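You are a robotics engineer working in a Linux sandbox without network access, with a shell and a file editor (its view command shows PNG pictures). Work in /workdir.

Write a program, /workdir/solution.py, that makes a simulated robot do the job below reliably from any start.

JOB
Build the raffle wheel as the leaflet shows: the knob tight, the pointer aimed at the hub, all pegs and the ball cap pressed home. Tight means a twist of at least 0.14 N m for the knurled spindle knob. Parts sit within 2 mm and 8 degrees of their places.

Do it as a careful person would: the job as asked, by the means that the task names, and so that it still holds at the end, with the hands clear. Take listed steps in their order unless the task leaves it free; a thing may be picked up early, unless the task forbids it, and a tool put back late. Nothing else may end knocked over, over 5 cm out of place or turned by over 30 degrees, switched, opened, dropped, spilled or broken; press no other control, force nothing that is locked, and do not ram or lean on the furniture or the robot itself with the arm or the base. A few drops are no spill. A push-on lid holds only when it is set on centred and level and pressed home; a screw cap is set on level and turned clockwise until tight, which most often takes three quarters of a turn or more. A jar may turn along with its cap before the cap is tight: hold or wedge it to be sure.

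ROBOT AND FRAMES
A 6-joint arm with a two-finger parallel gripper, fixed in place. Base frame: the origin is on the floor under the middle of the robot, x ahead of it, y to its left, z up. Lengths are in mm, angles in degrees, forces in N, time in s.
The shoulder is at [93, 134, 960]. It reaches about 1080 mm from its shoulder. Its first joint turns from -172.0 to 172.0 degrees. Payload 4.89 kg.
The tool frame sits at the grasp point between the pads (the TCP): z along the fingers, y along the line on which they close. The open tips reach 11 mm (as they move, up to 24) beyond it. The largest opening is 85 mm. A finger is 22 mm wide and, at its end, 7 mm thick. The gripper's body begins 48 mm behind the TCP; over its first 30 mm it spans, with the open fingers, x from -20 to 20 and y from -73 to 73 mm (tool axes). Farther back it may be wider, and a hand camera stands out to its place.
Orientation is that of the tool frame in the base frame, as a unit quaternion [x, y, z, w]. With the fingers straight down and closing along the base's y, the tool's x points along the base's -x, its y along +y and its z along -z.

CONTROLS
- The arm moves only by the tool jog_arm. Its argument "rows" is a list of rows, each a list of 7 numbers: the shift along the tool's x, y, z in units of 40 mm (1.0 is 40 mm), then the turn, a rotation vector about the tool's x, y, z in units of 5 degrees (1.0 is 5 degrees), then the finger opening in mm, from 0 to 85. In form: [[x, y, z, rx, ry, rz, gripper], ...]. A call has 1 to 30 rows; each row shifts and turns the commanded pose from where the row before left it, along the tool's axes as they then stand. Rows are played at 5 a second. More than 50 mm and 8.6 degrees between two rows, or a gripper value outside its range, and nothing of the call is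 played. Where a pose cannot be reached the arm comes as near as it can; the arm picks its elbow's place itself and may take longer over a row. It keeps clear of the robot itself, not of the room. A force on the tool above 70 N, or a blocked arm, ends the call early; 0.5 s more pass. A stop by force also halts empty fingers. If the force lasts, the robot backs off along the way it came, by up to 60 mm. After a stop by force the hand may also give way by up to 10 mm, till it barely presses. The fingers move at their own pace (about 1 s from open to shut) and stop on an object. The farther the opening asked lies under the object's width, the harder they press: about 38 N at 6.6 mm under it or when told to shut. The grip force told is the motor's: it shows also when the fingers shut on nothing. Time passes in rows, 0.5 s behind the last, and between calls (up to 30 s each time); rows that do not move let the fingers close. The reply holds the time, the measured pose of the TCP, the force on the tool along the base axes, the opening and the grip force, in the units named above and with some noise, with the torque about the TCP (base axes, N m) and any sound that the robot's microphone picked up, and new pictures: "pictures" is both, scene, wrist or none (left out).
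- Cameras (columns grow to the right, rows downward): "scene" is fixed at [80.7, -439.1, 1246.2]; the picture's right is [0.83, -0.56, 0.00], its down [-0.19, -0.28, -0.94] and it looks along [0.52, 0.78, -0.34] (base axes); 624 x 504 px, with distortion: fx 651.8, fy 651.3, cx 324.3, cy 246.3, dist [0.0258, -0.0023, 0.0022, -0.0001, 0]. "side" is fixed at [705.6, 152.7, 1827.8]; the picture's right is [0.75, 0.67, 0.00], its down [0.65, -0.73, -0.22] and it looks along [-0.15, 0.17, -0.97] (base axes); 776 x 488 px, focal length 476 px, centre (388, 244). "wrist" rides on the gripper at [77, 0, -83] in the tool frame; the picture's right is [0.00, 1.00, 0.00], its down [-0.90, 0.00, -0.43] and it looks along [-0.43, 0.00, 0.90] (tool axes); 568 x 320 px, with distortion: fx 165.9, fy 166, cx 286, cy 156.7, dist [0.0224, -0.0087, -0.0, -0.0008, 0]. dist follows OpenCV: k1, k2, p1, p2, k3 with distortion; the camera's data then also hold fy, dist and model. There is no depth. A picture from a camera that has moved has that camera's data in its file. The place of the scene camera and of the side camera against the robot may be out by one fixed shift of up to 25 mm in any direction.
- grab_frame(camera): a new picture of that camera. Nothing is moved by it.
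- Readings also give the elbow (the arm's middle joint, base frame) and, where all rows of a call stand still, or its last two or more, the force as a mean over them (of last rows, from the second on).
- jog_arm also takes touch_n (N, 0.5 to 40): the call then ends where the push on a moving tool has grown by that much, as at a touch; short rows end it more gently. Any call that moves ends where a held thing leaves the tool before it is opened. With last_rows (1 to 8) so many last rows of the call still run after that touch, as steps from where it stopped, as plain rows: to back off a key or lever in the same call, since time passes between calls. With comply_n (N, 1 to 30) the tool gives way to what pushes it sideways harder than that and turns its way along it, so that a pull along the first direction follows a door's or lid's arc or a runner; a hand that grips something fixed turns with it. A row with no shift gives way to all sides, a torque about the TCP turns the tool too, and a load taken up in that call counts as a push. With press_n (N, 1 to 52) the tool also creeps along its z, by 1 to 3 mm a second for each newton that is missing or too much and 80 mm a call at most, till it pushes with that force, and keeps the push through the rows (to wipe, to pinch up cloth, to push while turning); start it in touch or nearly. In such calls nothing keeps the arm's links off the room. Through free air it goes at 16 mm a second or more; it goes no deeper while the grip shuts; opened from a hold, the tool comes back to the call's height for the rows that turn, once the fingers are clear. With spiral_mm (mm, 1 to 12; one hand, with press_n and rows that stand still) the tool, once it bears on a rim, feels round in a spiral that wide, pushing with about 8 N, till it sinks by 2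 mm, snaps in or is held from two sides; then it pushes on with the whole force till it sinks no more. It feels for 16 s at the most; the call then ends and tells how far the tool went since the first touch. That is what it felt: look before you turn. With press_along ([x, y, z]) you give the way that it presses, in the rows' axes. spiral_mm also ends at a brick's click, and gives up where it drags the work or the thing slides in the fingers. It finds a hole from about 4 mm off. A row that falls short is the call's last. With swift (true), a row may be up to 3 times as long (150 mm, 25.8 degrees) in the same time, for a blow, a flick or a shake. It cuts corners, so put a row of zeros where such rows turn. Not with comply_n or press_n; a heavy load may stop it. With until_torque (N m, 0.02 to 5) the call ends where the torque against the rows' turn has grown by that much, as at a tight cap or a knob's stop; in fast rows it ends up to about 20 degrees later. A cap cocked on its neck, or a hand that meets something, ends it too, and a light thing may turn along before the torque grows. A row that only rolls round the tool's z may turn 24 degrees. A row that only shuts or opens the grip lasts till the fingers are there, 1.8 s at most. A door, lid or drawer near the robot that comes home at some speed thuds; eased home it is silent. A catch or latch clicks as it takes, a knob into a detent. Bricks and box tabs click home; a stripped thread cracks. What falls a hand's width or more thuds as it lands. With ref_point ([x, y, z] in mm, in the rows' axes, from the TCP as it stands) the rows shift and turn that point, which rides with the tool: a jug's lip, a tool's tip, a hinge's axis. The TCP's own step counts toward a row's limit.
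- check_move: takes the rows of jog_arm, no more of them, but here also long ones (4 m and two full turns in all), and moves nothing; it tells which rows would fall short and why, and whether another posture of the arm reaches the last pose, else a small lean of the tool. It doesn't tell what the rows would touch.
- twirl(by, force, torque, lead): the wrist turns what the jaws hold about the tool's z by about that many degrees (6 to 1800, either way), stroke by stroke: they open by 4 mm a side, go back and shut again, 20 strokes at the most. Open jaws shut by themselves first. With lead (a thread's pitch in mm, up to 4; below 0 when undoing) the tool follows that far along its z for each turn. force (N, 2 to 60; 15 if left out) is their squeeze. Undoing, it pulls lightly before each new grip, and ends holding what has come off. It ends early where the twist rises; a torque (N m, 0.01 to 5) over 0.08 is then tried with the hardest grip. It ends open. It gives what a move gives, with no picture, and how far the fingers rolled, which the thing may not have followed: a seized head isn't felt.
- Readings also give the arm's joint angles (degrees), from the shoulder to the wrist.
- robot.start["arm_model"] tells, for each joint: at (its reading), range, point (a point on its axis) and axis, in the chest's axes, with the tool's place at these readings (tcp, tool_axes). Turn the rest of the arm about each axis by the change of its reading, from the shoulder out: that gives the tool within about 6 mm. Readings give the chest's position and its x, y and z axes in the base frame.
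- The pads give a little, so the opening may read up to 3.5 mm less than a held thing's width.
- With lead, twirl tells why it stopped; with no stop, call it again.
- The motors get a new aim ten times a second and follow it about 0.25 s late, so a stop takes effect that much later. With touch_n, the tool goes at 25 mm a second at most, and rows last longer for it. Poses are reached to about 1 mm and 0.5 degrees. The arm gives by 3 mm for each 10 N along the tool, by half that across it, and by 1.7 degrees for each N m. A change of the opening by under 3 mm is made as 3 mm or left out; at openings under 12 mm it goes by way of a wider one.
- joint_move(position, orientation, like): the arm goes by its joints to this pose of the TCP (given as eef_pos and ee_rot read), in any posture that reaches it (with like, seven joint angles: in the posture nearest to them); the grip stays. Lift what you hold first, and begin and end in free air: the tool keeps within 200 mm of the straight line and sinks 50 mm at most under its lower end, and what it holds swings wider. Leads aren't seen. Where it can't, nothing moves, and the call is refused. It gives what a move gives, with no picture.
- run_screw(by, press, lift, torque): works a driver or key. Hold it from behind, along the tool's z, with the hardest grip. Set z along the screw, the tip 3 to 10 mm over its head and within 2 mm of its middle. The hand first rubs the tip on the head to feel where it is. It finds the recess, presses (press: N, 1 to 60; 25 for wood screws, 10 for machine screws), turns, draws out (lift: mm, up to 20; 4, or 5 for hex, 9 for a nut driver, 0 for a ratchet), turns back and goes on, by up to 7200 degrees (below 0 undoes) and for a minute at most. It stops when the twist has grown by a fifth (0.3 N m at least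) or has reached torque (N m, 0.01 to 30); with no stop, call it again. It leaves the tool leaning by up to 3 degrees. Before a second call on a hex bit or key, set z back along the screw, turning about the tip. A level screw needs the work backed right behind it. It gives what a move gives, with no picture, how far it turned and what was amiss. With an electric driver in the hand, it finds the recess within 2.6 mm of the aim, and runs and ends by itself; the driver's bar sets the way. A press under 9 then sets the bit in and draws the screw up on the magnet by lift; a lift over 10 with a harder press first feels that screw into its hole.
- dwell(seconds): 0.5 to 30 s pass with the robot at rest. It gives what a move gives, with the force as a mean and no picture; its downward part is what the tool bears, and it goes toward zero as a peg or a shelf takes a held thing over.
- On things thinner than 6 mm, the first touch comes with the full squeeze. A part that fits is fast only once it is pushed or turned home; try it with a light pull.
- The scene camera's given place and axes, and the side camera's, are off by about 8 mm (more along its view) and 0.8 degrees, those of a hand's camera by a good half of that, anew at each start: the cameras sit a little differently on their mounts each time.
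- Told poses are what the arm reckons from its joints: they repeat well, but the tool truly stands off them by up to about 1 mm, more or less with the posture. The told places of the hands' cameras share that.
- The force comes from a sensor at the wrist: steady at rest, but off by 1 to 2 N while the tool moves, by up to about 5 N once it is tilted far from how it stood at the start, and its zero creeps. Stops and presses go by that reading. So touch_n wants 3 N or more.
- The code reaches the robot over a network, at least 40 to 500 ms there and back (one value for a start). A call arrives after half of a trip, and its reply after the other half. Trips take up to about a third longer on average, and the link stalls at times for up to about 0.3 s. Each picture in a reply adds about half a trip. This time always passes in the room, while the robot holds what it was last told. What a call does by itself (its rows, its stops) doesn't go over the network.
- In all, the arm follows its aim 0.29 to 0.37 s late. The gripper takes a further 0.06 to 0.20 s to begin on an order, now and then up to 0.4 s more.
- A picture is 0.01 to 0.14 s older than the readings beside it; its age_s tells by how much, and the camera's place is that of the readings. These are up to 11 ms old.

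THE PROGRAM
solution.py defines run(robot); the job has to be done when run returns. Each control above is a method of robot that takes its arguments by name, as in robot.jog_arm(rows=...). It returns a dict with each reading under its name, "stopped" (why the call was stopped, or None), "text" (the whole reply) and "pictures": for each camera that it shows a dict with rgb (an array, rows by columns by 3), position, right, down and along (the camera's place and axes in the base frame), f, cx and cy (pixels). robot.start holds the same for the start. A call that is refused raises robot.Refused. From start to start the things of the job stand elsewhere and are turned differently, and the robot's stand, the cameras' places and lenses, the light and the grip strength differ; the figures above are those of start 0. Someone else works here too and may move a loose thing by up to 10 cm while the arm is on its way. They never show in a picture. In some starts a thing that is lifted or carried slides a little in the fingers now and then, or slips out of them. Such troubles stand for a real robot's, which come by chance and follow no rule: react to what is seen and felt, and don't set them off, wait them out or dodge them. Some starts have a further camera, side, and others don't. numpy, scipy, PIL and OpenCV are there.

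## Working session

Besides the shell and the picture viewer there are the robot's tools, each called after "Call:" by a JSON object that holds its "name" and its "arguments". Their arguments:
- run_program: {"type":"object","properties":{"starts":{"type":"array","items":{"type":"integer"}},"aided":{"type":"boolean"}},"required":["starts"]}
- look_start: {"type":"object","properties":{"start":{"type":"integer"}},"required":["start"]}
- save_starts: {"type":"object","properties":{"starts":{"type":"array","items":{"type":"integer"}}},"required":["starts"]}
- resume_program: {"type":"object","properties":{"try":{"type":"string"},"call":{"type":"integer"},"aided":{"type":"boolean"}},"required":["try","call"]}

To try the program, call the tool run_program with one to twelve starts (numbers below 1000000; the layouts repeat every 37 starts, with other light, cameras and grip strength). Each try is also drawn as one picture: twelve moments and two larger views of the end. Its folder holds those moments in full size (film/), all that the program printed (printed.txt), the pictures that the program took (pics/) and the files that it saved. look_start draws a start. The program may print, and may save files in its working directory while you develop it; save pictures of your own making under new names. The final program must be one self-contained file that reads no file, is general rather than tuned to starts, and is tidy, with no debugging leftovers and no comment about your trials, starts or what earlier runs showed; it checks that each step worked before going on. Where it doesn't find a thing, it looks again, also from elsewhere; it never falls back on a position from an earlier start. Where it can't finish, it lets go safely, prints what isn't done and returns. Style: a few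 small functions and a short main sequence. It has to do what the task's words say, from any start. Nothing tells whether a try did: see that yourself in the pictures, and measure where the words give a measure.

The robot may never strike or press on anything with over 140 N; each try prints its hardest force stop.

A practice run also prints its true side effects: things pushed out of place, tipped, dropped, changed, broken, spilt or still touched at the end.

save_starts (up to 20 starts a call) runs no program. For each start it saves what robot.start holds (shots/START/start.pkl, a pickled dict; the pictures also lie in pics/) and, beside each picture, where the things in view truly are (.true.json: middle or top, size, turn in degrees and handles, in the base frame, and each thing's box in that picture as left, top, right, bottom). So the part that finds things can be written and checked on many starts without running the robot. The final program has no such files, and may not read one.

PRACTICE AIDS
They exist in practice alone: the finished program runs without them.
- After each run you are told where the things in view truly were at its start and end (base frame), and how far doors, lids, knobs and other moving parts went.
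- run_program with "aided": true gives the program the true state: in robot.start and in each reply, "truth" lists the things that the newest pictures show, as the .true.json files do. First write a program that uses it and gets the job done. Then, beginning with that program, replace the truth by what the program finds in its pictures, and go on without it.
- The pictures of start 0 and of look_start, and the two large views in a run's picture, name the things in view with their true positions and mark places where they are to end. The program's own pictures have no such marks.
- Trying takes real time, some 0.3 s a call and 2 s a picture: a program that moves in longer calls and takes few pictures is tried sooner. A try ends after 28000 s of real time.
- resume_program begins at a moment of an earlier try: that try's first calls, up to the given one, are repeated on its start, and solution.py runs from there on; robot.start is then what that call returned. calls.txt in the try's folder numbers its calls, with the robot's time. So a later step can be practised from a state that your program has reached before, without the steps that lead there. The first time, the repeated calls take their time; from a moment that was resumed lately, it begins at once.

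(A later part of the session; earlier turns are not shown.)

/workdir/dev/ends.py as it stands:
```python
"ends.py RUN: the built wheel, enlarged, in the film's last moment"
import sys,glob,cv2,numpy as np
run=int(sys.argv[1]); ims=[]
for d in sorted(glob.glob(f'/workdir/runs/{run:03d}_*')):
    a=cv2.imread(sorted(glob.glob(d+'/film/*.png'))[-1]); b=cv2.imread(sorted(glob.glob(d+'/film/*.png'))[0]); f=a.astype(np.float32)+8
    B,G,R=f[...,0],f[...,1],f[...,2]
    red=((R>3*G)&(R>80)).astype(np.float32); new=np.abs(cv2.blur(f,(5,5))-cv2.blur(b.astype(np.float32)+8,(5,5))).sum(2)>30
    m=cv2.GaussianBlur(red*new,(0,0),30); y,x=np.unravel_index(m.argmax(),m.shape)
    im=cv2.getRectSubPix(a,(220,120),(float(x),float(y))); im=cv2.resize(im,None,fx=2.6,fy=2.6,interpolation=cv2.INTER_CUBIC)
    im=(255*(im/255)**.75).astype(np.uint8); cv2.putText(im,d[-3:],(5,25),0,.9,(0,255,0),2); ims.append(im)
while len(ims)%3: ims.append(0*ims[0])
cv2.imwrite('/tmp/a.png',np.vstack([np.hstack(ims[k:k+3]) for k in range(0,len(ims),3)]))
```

Call:
{"name": "run_program", "arguments": {"starts": [370,371,372,373,374,375,376,377,378,379,393,400]}}

```text
start 370: the program ran to its end; ended at 1625 s after 953 calls; force stops 0; side effects: none; picture: runs/041_start370/film.png
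truly, at the start (base frame, mm): raffle wheel base middle [429.0, 404.0, 790.0], turned -6.0 degrees; brass thrust collar middle [838.0, 332.0, 755.0], turned 17.0 degrees; number wheel middle [89.0, 437.0, 766.0], turned 177.0 degrees; blue fibre washer middle [960.0, 376.0, 752.0], turned 106.0 degrees; green pillar middle [642.0, 309.0, 765.0], turned -67.0 degrees; brass pointer middle [719.0, 363.0, 755.0], turned -122.0 degrees; knurled spindle knob middle [799.0, 270.0, 760.0], turned 173.0 degrees; wheel peg middle [670.0, 419.0, 756.0], turned 161.0 degrees; wheel peg middle [741.0, 301.0, 756.0], turned 95.0 degrees; wheel peg middle [763.0, 459.0, 772.0], turned 0.0 degrees; wheel peg middle [924.0, 449.0, 756.0], turned -37.0 degrees; wheel peg middle [671.0, 505.0, 772.0], turned 0.0 degrees; wheel peg middle [717.0, 505.0, 772.0], turned 0.0 degrees; wheel peg middle [763.0, 505.0, 772.0], turned 0.0 degrees; wheel peg middle [852.0, 444.0, 756.0], turned -84.0 degrees; wheel peg middle [636.0, 540.0, 756.0], turned -136.0 degrees
truly, at the end (base frame, mm): raffle wheel base middle [361.0, 386.0, 790.0], turned -7.0 degrees; brass thrust collar middle [336.0, 389.0, 776.0], turned -33.0 degrees; number wheel middle [337.0, 389.0, 797.0], turned 142.0 degrees; blue fibre washer middle [337.0, 389.0, 815.0], turned 15.0 degrees; green pillar middle [485.0, 371.0, 786.0], turned -97.0 degrees; brass pointer middle [475.0, 373.0, 806.0], turned -7.0 degrees; knurled spindle knob middle [337.0, 389.0, 829.0], turned 21.0 degrees; wheel peg middle [325.0, 486.0, 801.0], turned 159.0 degrees; wheel peg middle [258.0, 330.0, 801.0], turned 142.0 degrees; wheel peg middle [375.0, 479.0, 801.0], turned 52.0 degrees; wheel peg middle [434.0, 400.0, 801.0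], turned -26.0 degrees; wheel peg middle [240.0, 377.0, 802.0], turned 67.0 degrees; wheel peg middle [298.0, 299.0, 801.0], turned 82.0 degrees; wheel peg middle [427.0, 350.0, 801.0], turned 67.0 degrees; wheel peg middle [415.0, 447.0, 801.0], turned 53.0 degrees; wheel peg middle [278.0, 467.0, 801.0], turned 129.0 degrees
Setback: the base is not where it was
The raffle wheel is built.
cpu 126

start 371: the program ran to its end; ended at 1337 s after 864 calls; force stops 0; side effects: none; picture: runs/041_start371/film.png
truly, at the start (base frame, mm): raffle wheel base middle [450.0, 440.0, 790.0], turned 0.0 degrees; brass thrust collar middle [837.0, 312.0, 755.0], turned -158.0 degrees; number wheel middle [54.0, 427.0, 766.0], turned -103.0 degrees; blue fibre washer middle [542.0, 253.0, 752.0], turned 122.0 degrees; green pillar middle [676.0, 369.0, 765.0], turned 86.0 degrees; brass pointer middle [703.0, 304.0, 755.0], turned -81.0 degrees; knurled spindle knob middle [818.0, 391.0, 760.0], turned 61.0 degrees; wheel peg middle [632.0, 428.0, 756.0], turned -87.0 degrees; wheel peg middle [717.0, 459.0, 772.0], turned 0.0 degrees; wheel peg middle [734.0, 403.0, 756.0], turned 142.0 degrees; wheel peg middle [912.0, 395.0, 756.0], turned 21.0 degrees; wheel peg middle [671.0, 505.0, 772.0], turned 0.0 degrees; wheel peg middle [717.0, 505.0, 772.0], turned 0.0 degrees; wheel peg middle [763.0, 505.0, 772.0], turned 0.0 degrees; wheel peg middle [897.0, 476.0, 756.0], turned -46.0 degrees; wheel peg middle [671.0, 551.0, 772.0], turned 0.0 degrees
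truly, at the end (base frame, mm): raffle wheel base middle [450.0, 439.0, 790.0], turned 0.0 degrees; brass thrust collar middle [425.0, 439.0, 776.0], turned -119.0 degrees; number wheel middle [425.0, 439.0, 797.0], turned -120.0 degrees; blue fibre washer middle [425.0, 439.0, 815.0], turned -163.0 degrees; green pillar middle [575.0, 440.0, 786.0], turned 89.0 degrees; brass pointer middle [563.0, 440.0, 806.0], turned 0.0 degrees; knurled spindle knob middle [425.0, 439.0, 829.0], turned 129.0 degrees; wheel peg middle [451.0, 345.0, 801.0], turned -58.0 degrees; wheel peg middle [356.0, 370.0, 801.0], turned 30.0 degrees; wheel peg middle [494.0, 509.0, 801.0], turned 118.0 degrees; wheel peg middle [330.0, 414.0, 801.0], turned 104.0 degrees; wheel peg middle [520.0, 415.0, 801.0], turned 0.0 degrees; wheel peg middle [355.0, 508.0, 801.0], turned 31.0 degrees; wheel peg middle [330.0, 464.0, 801.0], turned 60.0 degrees; wheel peg middle [400.0, 345.0, 801.0], turned -32.0 degrees; wheel peg middle [399.0, 534.0, 801.0], turned 1.0 degrees
Setback: the peg is not where it was
The raffle wheel is built.
cpu 110

start 372: the program ran to its end; ended at 1380 s after 824 calls; force stops 0; side effects: none; picture: runs/041_start372/film.png
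truly, at the start (base frame, mm): raffle wheel base middle [429.0, 423.0, 790.0], turned -4.0 degrees; brass thrust collar middle [749.0, 239.0, 755.0], turned 33.0 degrees; number wheel middle [36.0, 395.0, 766.0], turned 55.0 degrees; blue fibre washer middle [655.0, 299.0, 752.0], turned -65.0 degrees; green pillar middle [736.0, 312.0, 765.0], turned -105.0 degrees; brass pointer middle [794.0, 310.0, 755.0], turned 26.0 degrees; knurled spindle knob middle [644.0, 382.0, 760.0], turned 30.0 degrees; wheel peg middle [630.0, 440.0, 756.0], turned 46.0 degrees; wheel peg middle [717.0, 459.0, 772.0], turned 0.0 degrees; wheel peg middle [763.0, 459.0, 772.0], turned 0.0 degrees; wheel peg middle [855.0, 370.0, 756.0], turned -81.0 degrees; wheel peg middle [634.0, 534.0, 756.0], turned 86.0 degrees; wheel peg middle [717.0, 505.0, 772.0], turned 0.0 degrees; wheel peg middle [763.0, 505.0, 772.0], turned 0.0 degrees; wheel peg middle [855.0, 455.0, 756.0], turned 96.0 degrees; wheel peg middle [671.0, 551.0, 772.0], turned 0.0 degrees
truly, at the end (base frame, mm): raffle wheel base middle [429.0, 423.0, 790.0], turned -4.0 degrees; brass thrust collar middle [404.0, 425.0, 776.0], turned 72.0 degrees; number wheel middle [404.0, 426.0, 797.0], turned 28.0 degrees; blue fibre washer middle [404.0, 426.0, 815.0], turned -57.0 degrees; green pillar middle [553.0, 414.0, 786.0], turned -95.0 degrees; brass pointer middle [542.0, 415.0, 806.0], turned -4.0 degrees; knurled spindle knob middle [404.0, 425.0, 829.0], turned 15.0 degrees; wheel peg middle [310.0, 455.0, 801.0], turned 164.0 degrees; wheel peg middle [499.0, 447.0, 801.0], turned 13.0 degrees; wheel peg middle [337.0, 498.0, 801.0], turned 58.0 degrees; wheel peg middle [497.0, 396.0, 801.0], turned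 -63.0 degrees; wheel peg middle [425.0, 330.0, 800.0], turned -49.0 degrees; wheel peg middle [476.0, 492.0, 801.0], turned 13.0 degrees; wheel peg middle [382.0, 521.0, 801.0], turned 43.0 degrees; wheel peg middle [433.0, 519.0, 801.0], turned -79.0 degrees; wheel peg middle [470.0, 354.0, 801.0], turned 28.0 degrees
The raffle wheel is built.
cpu 100

start 373: the program ran to its end; ended at 3043 s after 1461 calls; force stops 0; side effects: none; picture: runs/041_start373/film.png
truly, at the start (base frame, mm): raffle wheel base middle [600.0, -490.0, 790.0], turned -180.0 degrees; brass thrust collar middle [455.0, -300.0, 755.0], turned 136.0 degrees; number wheel middle [900.0, -418.0, 766.0], turned 171.0 degrees; blue fibre washer middle [597.0, -289.0, 752.0], turned -162.0 degrees; green pillar middle [713.0, -329.0, 765.0], turned 0.0 degrees; brass pointer middle [344.0, -324.0, 755.0], turned -35.0 degrees; knurled spindle knob middle [266.0, -350.0, 760.0], turned -137.0 degrees; wheel peg middle [398.0, -473.0, 756.0], turned -18.0 degrees; wheel peg middle [333.0, -509.0, 772.0], turned -180.0 degrees; wheel peg middle [287.0, -509.0, 772.0], turned -180.0 degrees; wheel peg middle [251.0, -414.0, 756.0], turned -31.0 degrees; wheel peg middle [379.0, -555.0, 772.0], turned -180.0 degrees; wheel peg middle [333.0, -555.0, 772.0], turned -180.0 degrees; wheel peg middle [287.0, -555.0, 772.0], turned -180.0 degrees; wheel peg middle [241.0, -555.0, 772.0], turned -180.0 degrees; wheel peg middle [420.0, -580.0, 756.0], turned -95.0 degrees
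truly, at the end (base frame, mm): raffle wheel base middle [599.0, -489.0, 790.0], turned -180.0 degrees; brass thrust collar middle [624.0, -489.0, 776.0], turned 89.0 degrees; number wheel middle [624.0, -489.0, 797.0], turned 119.0 degrees; blue fibre washer middle [624.0, -489.0, 815.0], turned -31.0 degrees; green pillar middle [475.0, -489.0, 786.0], turned 0.0 degrees; brass pointer middle [486.0, -489.0, 806.0], turned -180.0 degrees; knurled spindle knob middle [624.0, -489.0, 829.0], turned 92.0 degrees; wheel peg middle [652.0, -395.0, 801.0], turned 103.0 degrees; wheel peg middle [557.0, -418.0, 801.0], turned -167.0 degrees; wheel peg middle [553.0, -556.0, 801.0], turned 163.0 degrees; wheel peg middle [596.0, -583.0, 801.0], turned 28.0 degrees; wheel peg middle [695.0, -421.0, 801.0], turned -136.0 degrees; wheel peg middle [601.0, -394.0, 801.0], turned -121.0 degrees; wheel peg middle [692.0, -560.0, 801.0], turned 179.0 degrees; wheel peg middle [529.0, -512.0, 801.0], turned 178.0 degrees; wheel peg middle [530.0, -461.0, 801.0], turned -151.0 degrees
Setback: stopped in row 6: the held thing left the tool; the commanded pose is now the measured one
Setback: the knob did not get tight
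Setback: there was no room to grip the knob
Setback: there was no room to grip the knob
Setback: there was no room to grip the knob
Setback: there was no room to grip the knob
Setback: stopped in row 9: the held thing left the tool; the commanded pose is now the measured one
The raffle wheel is built.
cpu 1001

start 374: the program ran to its end; ended at 1186 s after 763 calls; force stops 0; side effects: none; picture: runs/041_start374/film.png
truly, at the start (base frame, mm): raffle wheel base middle [343.0, 361.0, 790.0], turned -177.0 degrees; brass thrust collar middle [778.0, 259.0, 755.0], turned -90.0 degrees; number wheel middle [10.0, 425.0, 766.0], turned -6.0 degrees; blue fibre washer middle [733.0, 343.0, 752.0], turned -72.0 degrees; green pillar middle [561.0, 269.0, 765.0], turned -45.0 degrees; brass pointer middle [642.0, 309.0, 755.0], turned 167.0 degrees; knurled spindle knob middle [700.0, 251.0, 760.0], turned 43.0 degrees; wheel peg middle [574.0, 426.0, 756.0], turned 71.0 degrees; wheel peg middle [547.0, 317.0, 756.0], turned -21.0 degrees; wheel peg middle [594.0, 374.0, 756.0], turned 124.0 degrees; wheel peg middle [801.0, 402.0, 756.0], turned 80.0 degrees; wheel peg middle [621.0, 505.0, 772.0], turned 0.0 degrees; wheel peg middle [667.0, 505.0, 772.0], turned 0.0 degrees; wheel peg middle [713.0, 505.0, 772.0], turned 0.0 degrees; wheel peg middle [863.0, 514.0, 756.0], turned -155.0 degrees; wheel peg middle [548.0, 493.0, 756.0], turned 127.0 degrees
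truly, at the end (base frame, mm): raffle wheel base middle [344.0, 360.0, 790.0], turned -177.0 degrees; brass thrust collar middle [369.0, 362.0, 776.0], turned -62.0 degrees; number wheel middle [369.0, 362.0, 797.0], turned -85.0 degrees; blue fibre washer middle [369.0, 362.0, 815.0], turned -9.0 degrees; green pillar middle [219.0, 353.0, 786.0], turned 3.0 degrees; brass pointer middle [230.0, 354.0, 806.0], turned -177.0 degrees; knurled spindle knob middle [369.0, 362.0, 829.0], turned 78.0 degrees; wheel peg middle [386.0, 458.0, 801.0], turned 139.0 degrees; wheel peg middle [402.0, 270.0, 801.0], turned -71.0 degrees; wheel peg middle [335.0, 454.0, 801.0], turned 125.0 degrees; wheel peg middle [444.0, 299.0, 801.0], turned 53.0 degrees; wheel peg middle [465.0, 345.0, 801.0], turned -41.0 degrees; wheel peg middle [461.0, 396.0, 801.0], turned -40.0 degrees; wheel peg middle [432.0, 437.0, 801.0], turned 50.0 degrees; wheel peg middle [272.0, 379.0, 801.0], turned 127.0 degrees; wheel peg middle [294.0, 425.0, 801.0], turned 151.0 degrees
The raffle wheel is built.
cpu 86

start 375: the program ran to its end; ended at 1448 s after 990 calls; force stops 0; side effects: none; picture: runs/041_start375/film.png
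truly, at the start (base frame, mm): raffle wheel base middle [600.0, -474.0, 790.0], turned 179.0 degrees; brass thrust collar middle [293.0, -343.0, 755.0], turned -145.0 degrees; number wheel middle [939.0, -431.0, 766.0], turned -161.0 degrees; blue fibre washer middle [210.0, -317.0, 752.0], turned -121.0 degrees; green pillar middle [553.0, -299.0, 765.0], turned 39.0 degrees; brass pointer middle [365.0, -406.0, 755.0], turned -164.0 degrees; knurled spindle knob middle [204.0, -409.0, 760.0], turned 179.0 degrees; wheel peg middle [379.0, -509.0, 772.0], turned -180.0 degrees; wheel peg middle [333.0, -509.0, 772.0], turned -180.0 degrees; wheel peg middle [287.0, -423.0, 756.0], turned 142.0 degrees; wheel peg middle [146.0, -390.0, 756.0], turned -174.0 degrees; wheel peg middle [379.0, -555.0, 772.0], turned -180.0 degrees; wheel peg middle [333.0, -555.0, 772.0], turned -180.0 degrees; wheel peg middle [287.0, -555.0, 772.0], turned -180.0 degrees; wheel peg middle [241.0, -555.0, 772.0], turned -180.0 degrees; wheel peg middle [379.0, -601.0, 772.0], turned -180.0 degrees
truly, at the end (base frame, mm): raffle wheel base middle [600.0, -474.0, 790.0], turned 179.0 degrees; brass thrust collar middle [624.0, -474.0, 776.0], turned -167.0 degrees; number wheel middle [624.0, -474.0, 797.0], turned -154.0 degrees; blue fibre washer middle [625.0, -474.0, 815.0], turned -54.0 degrees; green pillar middle [475.0, -471.0, 786.0], turned -1.0 degrees; brass pointer middle [486.0, -471.0, 806.0], turned 179.0 degrees; knurled spindle knob middle [625.0, -474.0, 829.0], turned -169.0 degrees; wheel peg middle [717.0, -506.0, 800.0], turned -79.0 degrees; wheel peg middle [532.0, -442.0, 801.0], turned -169.0 degrees; wheel peg middle [593.0, -567.0, 801.0], turned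 -167.0 degrees; wheel peg middle [560.0, -400.0, 801.0], turned -124.0 degrees; wheel peg middle [656.0, -382.0, 801.0], turned -123.0 degrees; wheel peg middle [698.0, -410.0, 801.0], turned -152.0 degrees; wheel peg middle [689.0, -548.0, 801.0], turned -139.0 degrees; wheel peg middle [528.0, -493.0, 800.0], turned -125.0 degrees; wheel peg middle [720.0, -456.0, 802.0], turned -153.0 degrees
Setback: stopped in row 8: the held thing left the tool; the commanded pose is now the measured one
The raffle wheel is built.
cpu 93

start 376: the program ran to its end; ended at 1592 s after 1085 calls; force stops 0; side effects: none; picture: runs/041_start376/film.png
truly, at the start (base frame, mm): raffle wheel base middle [500.0, 440.0, 790.0], turned 0.0 degrees; brass thrust collar middle [703.0, 327.0, 755.0], turned -125.0 degrees; number wheel middle [161.0, 395.0, 766.0], turned 21.0 degrees; blue fibre washer middle [949.0, 370.0, 752.0], turned -36.0 degrees; green pillar middle [600.0, 271.0, 765.0], turned 44.0 degrees; brass pointer middle [743.0, 383.0, 755.0], turned -177.0 degrees; knurled spindle knob middle [772.0, 289.0, 760.0], turned -23.0 degrees; wheel peg middle [721.0, 459.0, 772.0], turned 0.0 degrees; wheel peg middle [767.0, 459.0, 772.0], turned 0.0 degrees; wheel peg middle [803.0, 398.0, 756.0], turned 111.0 degrees; wheel peg middle [820.0, 303.0, 756.0], turned -90.0 degrees; wheel peg middle [721.0, 505.0, 772.0], turned 0.0 degrees; wheel peg middle [767.0, 505.0, 772.0], turned 0.0 degrees; wheel peg middle [813.0, 505.0, 772.0], turned 0.0 degrees; wheel peg middle [873.0, 385.0, 756.0], turned 46.0 degrees; wheel peg middle [721.0, 551.0, 772.0], turned 0.0 degrees
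truly, at the end (base frame, mm): raffle wheel base middle [500.0, 440.0, 790.0], turned 0.0 degrees; brass thrust collar middle [475.0, 440.0, 776.0], turned -91.0 degrees; number wheel middle [476.0, 440.0, 797.0], turned 29.0 degrees; blue fibre washer middle [475.0, 440.0, 815.0], turned 73.0 degrees; green pillar middle [625.0, 440.0, 786.0], turned 0.0 degrees; brass pointer middle [614.0, 439.0, 806.0], turned 0.0 degrees; knurled spindle knob middle [475.0, 440.0, 829.0], turned -4.0 degrees; wheel peg middle [408.0, 510.0, 801.0], turned -1.0 degrees; wheel peg middle [499.0, 345.0, 801.0], turned -30.0 degrees; wheel peg middle [571.0, 463.0, 801.0], turned 89.0 degrees; wheel peg middle [570.0, 413.0, 801.0], turned -46.0 degrees; wheel peg middle [405.0, 372.0, 801.0], turned 14.0 degrees; wheel peg middle [381.0, 416.0, 801.0], turned 0.0 degrees; wheel peg middle [449.0, 346.0, 802.0], turned -1.0 degrees; wheel peg middle [381.0, 467.0, 800.0], turned 149.0 degrees; wheel peg middle [544.0, 369.0, 801.0], turned -17.0 degrees
Setback: the knob is not where it was
The raffle wheel is built.
cpu 121

start 377: the program ran to its end; ended at 1248 s after 803 calls; force stops 0; side effects: none; picture: runs/041_start377/film.png
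truly, at the start (base frame, mm): raffle wheel base middle [400.0, 440.0, 790.0], turned 0.0 degrees; brass thrust collar middle [686.0, 352.0, 755.0], turned 76.0 degrees; number wheel middle [97.0, 398.0, 766.0], turned 9.0 degrees; blue fibre washer middle [433.0, 240.0, 752.0], turned -167.0 degrees; green pillar middle [830.0, 426.0, 765.0], turned -180.0 degrees; brass pointer middle [616.0, 354.0, 755.0], turned 25.0 degrees; knurled spindle knob middle [629.0, 276.0, 760.0], turned 66.0 degrees; wheel peg middle [587.0, 454.0, 756.0], turned 93.0 degrees; wheel peg middle [667.0, 459.0, 772.0], turned 0.0 degrees; wheel peg middle [613.0, 412.0, 756.0], turned -178.0 degrees; wheel peg middle [777.0, 391.0, 756.0], turned -112.0 degrees; wheel peg middle [621.0, 505.0, 772.0], turned 0.0 degrees; wheel peg middle [667.0, 505.0, 772.0], turned 0.0 degrees; wheel peg middle [713.0, 505.0, 772.0], turned 0.0 degrees; wheel peg middle [834.0, 480.0, 756.0], turned -15.0 degrees; wheel peg middle [589.0, 544.0, 756.0], turned -51.0 degrees
truly, at the end (base frame, mm): raffle wheel base middle [400.0, 440.0, 790.0], turned 0.0 degrees; brass thrust collar middle [375.0, 440.0, 776.0], turned 119.0 degrees; number wheel middle [375.0, 440.0, 797.0], turned 1.0 degrees; blue fibre washer middle [375.0, 440.0, 815.0], turned -148.0 degrees; green pillar middle [526.0, 440.0, 786.0], turned 180.0 degrees; brass pointer middle [514.0, 440.0, 806.0], turned 0.0 degrees; knurled spindle knob middle [375.0, 440.0, 829.0], turned 81.0 degrees; wheel peg middle [281.0, 413.0, 801.0], turned 133.0 degrees; wheel peg middle [399.0, 535.0, 801.0], turned 31.0 degrees; wheel peg middle [305.0, 508.0, 801.0], turned 166.0 degrees; wheel peg middle [352.0, 345.0, 801.0], turned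 -15.0 degrees; wheel peg middle [348.0, 534.0, 801.0], turned 60.0 degrees; wheel peg middle [403.0, 346.0, 801.0], turned 0.0 degrees; wheel peg middle [443.0, 511.0, 801.0], turned 47.0 degrees; wheel peg middle [307.0, 369.0, 801.0], turned -32.0 degrees; wheel peg middle [446.0, 372.0, 801.0], turned -59.0 degrees
The raffle wheel is built.
cpu 94

start 378: the program ran to its end; ended at 1492 s after 849 calls; force stops 0; side effects: none; picture: runs/041_start378/film.png
truly, at the start (base frame, mm): raffle wheel base middle [388.0, 371.0, 790.0], turned 98.0 degrees; brass thrust collar middle [803.0, 397.0, 755.0], turned 153.0 degrees; number wheel middle [82.0, 386.0, 766.0], turned -95.0 degrees; blue fibre washer middle [612.0, 399.0, 752.0], turned -96.0 degrees; green pillar middle [821.0, 474.0, 765.0], turned 155.0 degrees; brass pointer middle [714.0, 347.0, 755.0], turned -19.0 degrees; knurled spindle knob middle [709.0, 257.0, 760.0], turned -132.0 degrees; wheel peg middle [571.0, 468.0, 756.0], turned -105.0 degrees; wheel peg middle [652.0, 367.0, 756.0], turned 85.0 degrees; wheel peg middle [713.0, 459.0, 772.0], turned 0.0 degrees; wheel peg middle [759.0, 459.0, 772.0], turned 0.0 degrees; wheel peg middle [621.0, 505.0, 772.0], turned 0.0 degrees; wheel peg middle [667.0, 505.0, 772.0], turned 0.0 degrees; wheel peg middle [713.0, 505.0, 772.0], turned 0.0 degrees; wheel peg middle [759.0, 505.0, 772.0], turned 0.0 degrees; wheel peg middle [592.0, 552.0, 756.0], turned 157.0 degrees
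truly, at the end (base frame, mm): raffle wheel base middle [388.0, 370.0, 790.0], turned 98.0 degrees; brass thrust collar middle [392.0, 345.0, 776.0], turned -159.0 degrees; number wheel middle [392.0, 345.0, 797.0], turned -115.0 degrees; blue fibre washer middle [392.0, 345.0, 815.0], turned -68.0 degrees; green pillar middle [370.0, 494.0, 786.0], turned 99.0 degrees; brass pointer middle [372.0, 482.0, 806.0], turned 98.0 degrees; knurled spindle knob middle [392.0, 346.0, 829.0], turned -102.0 degrees; wheel peg middle [484.0, 378.0, 800.0], turned -100.0 degrees; wheel peg middle [300.0, 313.0, 801.0], turned 89.0 degrees; wheel peg middle [456.0, 420.0, 801.0], turned 4.0 degrees; wheel peg middle [467.0, 282.0, 801.0], turned 35.0 degrees; wheel peg middle [489.0, 328.0, 801.0], turned 6.0 degrees; wheel peg middle [359.0, 438.0, 801.0], turned 34.0 degrees; wheel peg middle [425.0, 253.0, 801.0], turned 34.0 degrees; wheel peg middle [329.0, 271.0, 801.0], turned 65.0 degrees; wheel peg middle [296.0, 363.0, 801.0], turned 172.0 degrees
Setback: there was no room to grip the peg
The raffle wheel is built.
cpu 169

start 379: the program ran to its end; ended at 1291 s after 748 calls; force stops 0; side effects: none; picture: runs/041_start379/film.png
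truly, at the start (base frame, mm): raffle wheel base middle [450.0, 490.0, 790.0], turned 0.0 degrees; brass thrust collar middle [790.0, 387.0, 755.0], turned 116.0 degrees; number wheel middle [110.0, 457.0, 766.0], turned 13.0 degrees; blue fibre washer middle [876.0, 545.0, 752.0], turned 80.0 degrees; green pillar middle [726.0, 395.0, 765.0], turned 19.0 degrees; brass pointer middle [702.0, 332.0, 755.0], turned -166.0 degrees; knurled spindle knob middle [777.0, 294.0, 760.0], turned 116.0 degrees; wheel peg middle [649.0, 415.0, 756.0], turned -150.0 degrees; wheel peg middle [710.0, 446.0, 756.0], turned -130.0 degrees; wheel peg middle [796.0, 461.0, 756.0], turned 48.0 degrees; wheel peg middle [940.0, 565.0, 756.0], turned 119.0 degrees; wheel peg middle [671.0, 555.0, 772.0], turned 0.0 degrees; wheel peg middle [717.0, 555.0, 772.0], turned 0.0 degrees; wheel peg middle [763.0, 555.0, 772.0], turned 0.0 degrees; wheel peg middle [882.0, 479.0, 756.0], turned 91.0 degrees; wheel peg middle [671.0, 601.0, 772.0], turned 0.0 degrees
truly, at the end (base frame, mm): raffle wheel base middle [450.0, 490.0, 790.0], turned 0.0 degrees; brass thrust collar middle [425.0, 491.0, 776.0], turned 156.0 degrees; number wheel middle [425.0, 490.0, 797.0], turned 29.0 degrees; blue fibre washer middle [425.0, 490.0, 815.0], turned 164.0 degrees; green pillar middle [575.0, 490.0, 786.0], turned 90.0 degrees; brass pointer middle [563.0, 490.0, 806.0], turned 0.0 degrees; knurled spindle knob middle [425.0, 490.0, 829.0], turned 139.0 degrees; wheel peg middle [330.0, 466.0, 801.0], turned 175.0 degrees; wheel peg middle [451.0, 585.0, 801.0], turned -44.0 degrees; wheel peg middle [398.0, 396.0, 801.0], turned -45.0 degrees; wheel peg middle [449.0, 395.0, 801.0],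 turned -63.0 degrees; wheel peg middle [401.0, 585.0, 801.0], turned 45.0 degrees; wheel peg middle [356.0, 560.0, 801.0], turned 53.0 degrees; wheel peg middle [495.0, 559.0, 801.0], turned 45.0 degrees; wheel peg middle [493.0, 420.0, 801.0], turned -30.0 degrees; wheel peg middle [520.0, 515.0, 801.0], turned 14.0 degrees
The raffle wheel is built.
cpu 93

start 393: the program ran to its end; ended at 2121 s after 1240 calls; force stops 0; side effects: none; picture: runs/041_start393/film.png
truly, at the start (base frame, mm): raffle wheel base middle [400.0, 440.0, 790.0], turned 0.0 degrees; brass thrust collar middle [734.0, 321.0, 755.0], turned -49.0 degrees; number wheel middle [58.0, 410.0, 766.0], turned 25.0 degrees; blue fibre washer middle [559.0, 269.0, 752.0], turned 91.0 degrees; green pillar middle [836.0, 528.0, 765.0], turned -39.0 degrees; brass pointer middle [652.0, 315.0, 755.0], turned -24.0 degrees; knurled spindle knob middle [674.0, 245.0, 760.0], turned 35.0 degrees; wheel peg middle [691.0, 393.0, 756.0], turned -2.0 degrees; wheel peg middle [667.0, 459.0, 772.0], turned 0.0 degrees; wheel peg middle [713.0, 459.0, 772.0], turned 0.0 degrees; wheel peg middle [746.0, 379.0, 756.0], turned 174.0 degrees; wheel peg middle [621.0, 505.0, 772.0], turned 0.0 degrees; wheel peg middle [667.0, 505.0, 772.0], turned 0.0 degrees; wheel peg middle [713.0, 505.0, 772.0], turned 0.0 degrees; wheel peg middle [759.0, 505.0, 772.0], turned 0.0 degrees; wheel peg middle [621.0, 551.0, 772.0], turned 0.0 degrees
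truly, at the end (base frame, mm): raffle wheel base middle [401.0, 440.0, 790.0], turned 0.0 degrees; brass thrust collar middle [376.0, 440.0, 776.0], turned -11.0 degrees; number wheel middle [376.0, 440.0, 797.0], turned -30.0 degrees; blue fibre washer middle [376.0, 440.0, 815.0], turned 160.0 degrees; green pillar middle [526.0, 440.0, 786.0], turned 90.0 degrees; brass pointer middle [514.0, 440.0, 806.0], turned 0.0 degrees; knurled spindle knob middle [376.0, 440.0, 829.0], turned 76.0 degrees; wheel peg middle [351.0, 345.0, 801.0], turned -46.0 degrees; wheel peg middle [471.0, 466.0, 801.0], turned 43.0 degrees; wheel peg middle [445.0, 510.0, 801.0], turned -15.0 degrees; wheel peg middle [307.0, 509.0, 801.0], turned -165.0 degrees; wheel peg middle [350.0, 535.0, 801.0], turned 0.0 degrees; wheel peg middle [282.0, 415.0, 801.0], turned -14.0 degrees; wheel peg middle [445.0, 371.0, 801.0], turned -31.0 degrees; wheel peg middle [401.0, 346.0, 801.0], turned -45.0 degrees; wheel peg middle [471.0, 415.0, 802.0], turned -15.0 degrees
Setback: the wheel is not where it was
Setback: the peg did not go home
Setback: stopped in row 5: the held thing left the tool; the commanded pose is now the measured one
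The raffle wheel is built.
cpu 226

start 400: the program ran to its end; ended at 1974 s after 1227 calls; force stops 0; side effects: none; picture: runs/041_start400/film.png
truly, at the start (base frame, mm): raffle wheel base middle [350.0, 540.0, 790.0], turned 0.0 degrees; brass thrust collar middle [829.0, 396.0, 755.0], turned -120.0 degrees; number wheel middle [-22.0, 547.0, 766.0], turned -90.0 degrees; blue fibre washer middle [557.0, 471.0, 752.0], turned -42.0 degrees; green pillar middle [563.0, 377.0, 765.0], turned -143.0 degrees; brass pointer middle [692.0, 481.0, 755.0], turned 98.0 degrees; knurled spindle knob middle [745.0, 489.0, 760.0], turned 2.0 degrees; wheel peg middle [571.0, 559.0, 772.0], turned 0.0 degrees; wheel peg middle [617.0, 559.0, 772.0], turned 0.0 degrees; wheel peg middle [663.0, 559.0, 772.0], turned 0.0 degrees; wheel peg middle [618.0, 437.0, 756.0], turned 75.0 degrees; wheel peg middle [532.0, 591.0, 756.0], turned 14.0 degrees; wheel peg middle [617.0, 605.0, 772.0], turned 0.0 degrees; wheel peg middle [663.0, 605.0, 772.0], turned 0.0 degrees; wheel peg middle [709.0, 605.0, 772.0], turned 0.0 degrees; wheel peg middle [533.0, 623.0, 756.0], turned 124.0 degrees
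truly, at the end (base frame, mm): raffle wheel base middle [350.0, 540.0, 790.0], turned 0.0 degrees; brass thrust collar middle [324.0, 540.0, 776.0], turned -50.0 degrees; number wheel middle [325.0, 540.0, 797.0], turned -87.0 degrees; blue fibre washer middle [325.0, 540.0, 815.0], turned -57.0 degrees; green pillar middle [475.0, 540.0, 786.0], turned -180.0 degrees; brass pointer middle [464.0, 540.0, 806.0], turned 0.0 degrees; knurled spindle knob middle [325.0, 540.0, 829.0], turned 16.0 degrees; wheel peg middle [294.0, 633.0, 801.0], turned 34.0 degrees; wheel peg middle [398.0, 475.0, 801.0], turned 18.0 degrees; wheel peg middle [345.0, 636.0, 801.0], turned 33.0 degrees; wheel peg middle [260.0, 467.0, 801.0], turned 140.0 degrees; wheel peg middle [305.0, 444.0, 801.0], turned -28.0 degrees; wheel peg middle [356.0, 447.0, 801.0], turned -42.0 degrees; wheel peg middle [232.0, 510.0, 801.0], turned -26.0 degrees; wheel peg middle [390.0, 613.0, 801.0], turned 2.0 degrees; wheel peg middle [252.0, 605.0, 801.0], turned 138.0 degrees
Setback: the base is not where it was
Setback: the peg did not go home
Setback: the peg is not in the fingers
The raffle wheel is built.
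cpu 244
```

```bash
cd /workdir; python dev/ends.py 41 && echo ok; grep -c NOWAY runs/041_start*/dbg.txt; grep NOWAY runs/041_start*/dbg.txt | cut -c1-330; grep -n "SETBACK\|knob\|nudge\|twirl\|stopover" runs/041_start373/dbg.txt | cut -c1-220 | head -90
```

```text
ok
runs/041_start370/dbg.txt:0
runs/041_start371/dbg.txt:0
runs/041_start372/dbg.txt:0
runs/041_start373/dbg.txt:0
runs/041_start374/dbg.txt:0
runs/041_start375/dbg.txt:0
runs/041_start376/dbg.txt:0
runs/041_start377/dbg.txt:0
runs/041_start378/dbg.txt:0
runs/041_start379/dbg.txt:0
runs/041_start393/dbg.txt:0
runs/041_start400/dbg.txt:9
runs/041_start400/dbg.txt:[294 709] NOWAY [[-0.7954, -0.3954, -0.4592, 537.4517], [-0.3425, 0.9185, -0.1977, 625.8801], [0.5, -0.0, -0.866, 847.6398], [0.0, 0.0, 0.0, 1.0]] 6 38.0 [ 37.2  19.9  80.1 100.2  90.1 -43.9]
runs/041_start400/dbg.txt:[338 773] NOWAY [[-0.7954, -0.3954, -0.4592, 537.4517], [-0.3425, 0.9185, -0.1977, 625.8801], [0.5, -0.0, -0.866, 847.6398], [0.0, 0.0, 0.0, 1.0]] 6 38.0 [ 57.4  19.8  80.2 100.2  89.6 -13.1]
runs/041_start400/dbg.txt:[385 843] NOWAY [[-0.7954, -0.3954, -0.4592, 537.4517], [-0.3425, 0.9185, -0.1977, 625.8801], [0.5, -0.0, -0.866, 847.6398], [0.0, 0.0, 0.0, 1.0]] 6 38.0 [ 43.5  20.1  79.9  99.8  90.2 -29. ]
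runs/041_start400/dbg.txt:[434 916] NOWAY [[-0.7954, -0.3954, -0.4592, 537.4517], [-0.3425, 0.9185, -0.1977, 625.8801], [0.5, -0.0, -0.866, 847.6398], [0.0, 0.0, 0.0, 1.0]] 6 38.0 [ 61.4  19.8  80.2 100.2  89.9 -44.8]
runs/041_start400/dbg.txt:[465 964] NOWAY [[-0.7954, -0.3954, -0.4592, 537.4517], [-0.3425, 0.9185, -0.1977, 625.8801], [0.5, -0.0, -0.866, 847.6398], [0.0, 0.0, 0.0, 1.0]] 6 38.0 [ 53.5  20.1  79.9  99.9  89.9 -17.8]
runs/041_start400/dbg.txt:[621 1142] NOWAY [[-0.7954, -0.3954, -0.4592, 537.4517], [-0.3425, 0.9185, -0.1977, 625.8801], [0.5, -0.0, -0.866, 847.6398], [0.0, 0.0, 0.0, 1.0]] 6 38.0 [ 50.5  19.8  80.4 100.4  89.9 -46.3]
runs/041_start400/dbg.txt:[665 1204] NOWAY [[-0.7954, -0.3954, -0.4592, 537.4517], [-0.3425, 0.9185, -0.1977, 625.8801], [0.5, -0.0, -0.866, 847.6398], [0.0, 0.0, 0.0, 1.0]] 6 38.0 [ 48.6  20.1  80.  100.1  90.1 -49.3]
runs/041_start400/dbg.txt:[696 1254] NOWAY [[-0.7954, -0.3954, -0.4592, 537.4517], [-0.3425, 0.9185, -0.1977, 625.8801], [0.5, -0.0, -0.866, 847.6398], [0.0, 0.0, 0.0, 1.0]] 6 38.0 [ 51.3  20.2  79.8 100.   89.9 -62.8]
runs/041_start400/dbg.txt:[726 1300] NOWAY [[-0.7954, -0.3954, -0.4592, 537.4517], [-0.3425, 0.9185, -0.1977, 625.8801], [0.5, -0.0, -0.866, 847.6398], [0.0, 0.0, 0.0, 1.0]] 6 38.0 [ 47.1  20.1  79.9  99.9  90.1 -43. ]
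19:[73 119] knob 1 [0.86 0.5  0.49]
61:[144 274] SETBACK stopped in row 6: the held thing left the tool; the commanded pose is now the measured one
74:[184 337] knob 1 [0.88 0.34 0.34]
103:[235 444] knob [ 266.06 -349.13  760.24] False cost 13.92
104:[237 448]   refresh knob 0.91 [-0.41 -0.22 -0.  ] [-0.  0.  0.]
105:[239 450]   refresh knob 0.89 [ 0.04  0.29 -0.08] [-0.  0.  0.]
115:[254 495]    twirl the grip shut on nothing [-0.  -0.2 -2.6]
116:[254 495] SETBACK the knob did not get tight
120:[278 534] threaded knob 0.46 -0.33 [ 0.27 -1.17 -5.73]
129:[294 556] knob 1 [0.49 0.42 0.39]
130:[300 587]  examine knob 0.49 [ 356.4  -333.29  763.63] []
131:[306 599]  examine knob 0.42 [ 344.58 -326.19  763.63] []
132:[312 610]  examine knob 0.18 [ 299.83 -996.63  763.63] []
139:[336 701]  examine knob 0.56 [ 592.53 -691.53  805.51] [(0.44, 0.7)]
140:[343 722]  examine knob 0.53 [ 712.02 -685.29  784.04] [(0.45, 0.7)]
141:[349 736]  examine knob 0.53 [ 553.7  -693.05  807.09] [(0.42, -0.0), (0.53, -0.0)]
142:[349 736] knob [ 556.91 -694.59  807.09] True cost inf
143:[349 736]  stopover inf
144:[349 736]  nudge None
145:[349 736] SETBACK there was no room to grip the knob
149:[373 782] threaded knob 0.41 -0.36 [0.34 0.14 1.81]
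158:[389 806] knob 1 [0.52 0.48 0.45]
159:[395 837]  examine knob 0.52 [ 356.59 -334.51  763.63] []
160:[401 849]  examine knob 0.39 [ 341.75 -326.83  763.63] []
161:[408 866]  examine knob 0.3 [ 109.48 -993.17  765.21] [(0.29, 1.0), (0.32, 0.7), (0.35, -0.0), (0.27, -1.0)]
168:[432 958]  examine knob 0.58 [ 436.01 -668.06  784.04] [(0.46, 0.7)]
169:[439 973]  examine knob 0.58 [ 725.34 -692.28  784.04] [(0.45, 0.7)]
170:[445 986]  examine knob 0.54 [ 438.19 -683.74  807.09] [(0.56, 0.0)]
171:[445 986] knob [ 438.34 -683.04  807.09] True cost inf
172:[445 986]  stopover inf
173:[445 986]  nudge None
174:[445 986] SETBACK there was no room to grip the knob
178:[469 1028] threaded knob 0.54 -0.33 [ 0.75  0.42 -7.23]
187:[485 1051] knob 1 [0.45 0.43 0.43]
188:[491 1080]  examine knob 0.43 [ 356.44 -333.84  763.63] []
189:[497 1091]  examine knob 0.38 [ 342.68 -326.95  765.21] []
190:[501 1100]  examine knob 0.23 [  395.66 -1004.8    760.24] [(0.27, 1.0), (0.34, 0.7), (0.35, -0.0), (0.3, -1.0)]
198:[532 1211]  examine knob 0.54 [ 592.16 -691.49  805.5 ] [(0.48, 0.7), (0.56, -0.0)]
199:[532 1211] knob [ 578.41 -694.41  807.08] True cost inf
200:[532 1211]  stopover inf
201:[532 1211]  nudge None
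202:[532 1211] SETBACK there was no room to grip the knob
206:[556 1258] threaded knob 0.55 -0.34 [ 0.97  0.19 -7.99]
215:[572 1280] knob 1 [0.42 0.4  0.39]
216:[578 1310]  examine knob 0.39 [ 356.6  -334.16  763.63] []
217:[584 1322]  examine knob 0.36 [ 343.95 -327.91  765.21] []
218:[591 1341]  examine knob 0.31 [  108.56 -1003.24   765.21] [(0.24, 0.0)]
225:[615 1432]  examine knob 0.53 [ 541.31 -682.66  785.62] [(0.5, 0.0)]
226:[622 1448]  examine knob 0.51 [ 725.46 -692.41  784.04] [(0.46, 0.7)]
227:[628 1462]  examine knob 0.51 [ 579.13 -689.39  807.08] [(0.43, 0.0), (0.52, -0.0)]
229:[638 1489]  examine knob 0.52 [ 775.64 -224.53  765.21] []
232:[652 1526]  examine knob 0.62 [ 349.59 -325.89  763.63] []
234:[662 1552]  examine knob 0.54 [ 250.98 -622.52  760.24] []
235:[662 1552] knob [ 574.67 -693.76  807.08] True cost inf
236:[662 1552]  stopover inf
237:[662 1552]  nudge None
238:[662 1552] SETBACK there was no room to grip the knob
242:[687 1601] threaded knob 0.51 -0.38 [ 0.21  0.17 -7.08]
251:[703 1627] knob 1 [0.48 0.42 0.37]
252:[709 1658]  examine knob 0.42 [ 357.45 -334.75  763.63] []
253:[715 1670]  examine knob 0.37 [ 342.52 -326.73  763.63] [(0.4, 0.7)]
254:[721 1688]  examine knob 0.34 [ 154.25 -997.34  763.63] []
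261:[745 1781]  examine knob 0.55 [ 557.95 -690.18  805.49] [(0.45, 0.7)]
262:[751 1794]  examine knob 0.53 [ 582.95 -482.05  805.48] [(0.56, 0.7), (0.78, 1.0), (0.61, 0.7), (0.53, -0.0), (0.73, -1.0)]
263:[751 1794] knob [ 583.49 -480.66  802.1 ] False cost inf
264:[751 1794]  stopover 1661.94
265:[753 1805]   refresh knob 0.83 [0.41 0.66 0.  ] [ 0. -0.  0.]
266:[755 1808]   refresh knob 0.83 [-0.3   0.15  0.62] [ 0. -0.  0.]
268:[757 1814]   refresh knob 0.68 [ 2.  -0.2  0. ] [ 0. -0.  0.]
270:[764 1829] knob [ 454.6  -299.11  765.21] True cost inf
271:[764 1829]  stopover 437.53
272:[766 1838]   refresh knob 0.89 [ 0.21  0.52 -0.  ] [1.83 0.49 0.  ]
273:[768 1841]   refresh knob 0.92 [ 0.34  0.45 -0.39] [-1.57 -0.42  0.  ]
275:[770 1846]   refresh knob 0.92 [0.53 0.48 0.  ] [-0.77 -0.21  0.  ]
277:[776 1860] knob [ 596.64 -288.75  760.24] False cost 8.35
278:[778 1863]   refresh knob 0.83 [-0.31  0.39 -0.  ] [0. 0. 0.]
279:[780 1865]   refresh knob 0.87 [ 0.26  0.2  -0.04] [ 0.  0. -0.]
288:[795 1928]    twirl None [ 0.5  0.5 -2.1]
289:[797 1981]    twirl None [-0.2   0.31 -3.9 ]
290:[799 2041]    twirl the twist at the wrist rose to the torque asked for [ 0.1   0.11 -6.49]
298:[811 2061] SETBACK stopped in row 9: the held thing left the tool; the commanded pose is now the measured one
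316:[869 2176]  stopover 246.78
361:[929 2281]  stopover 283.36
```

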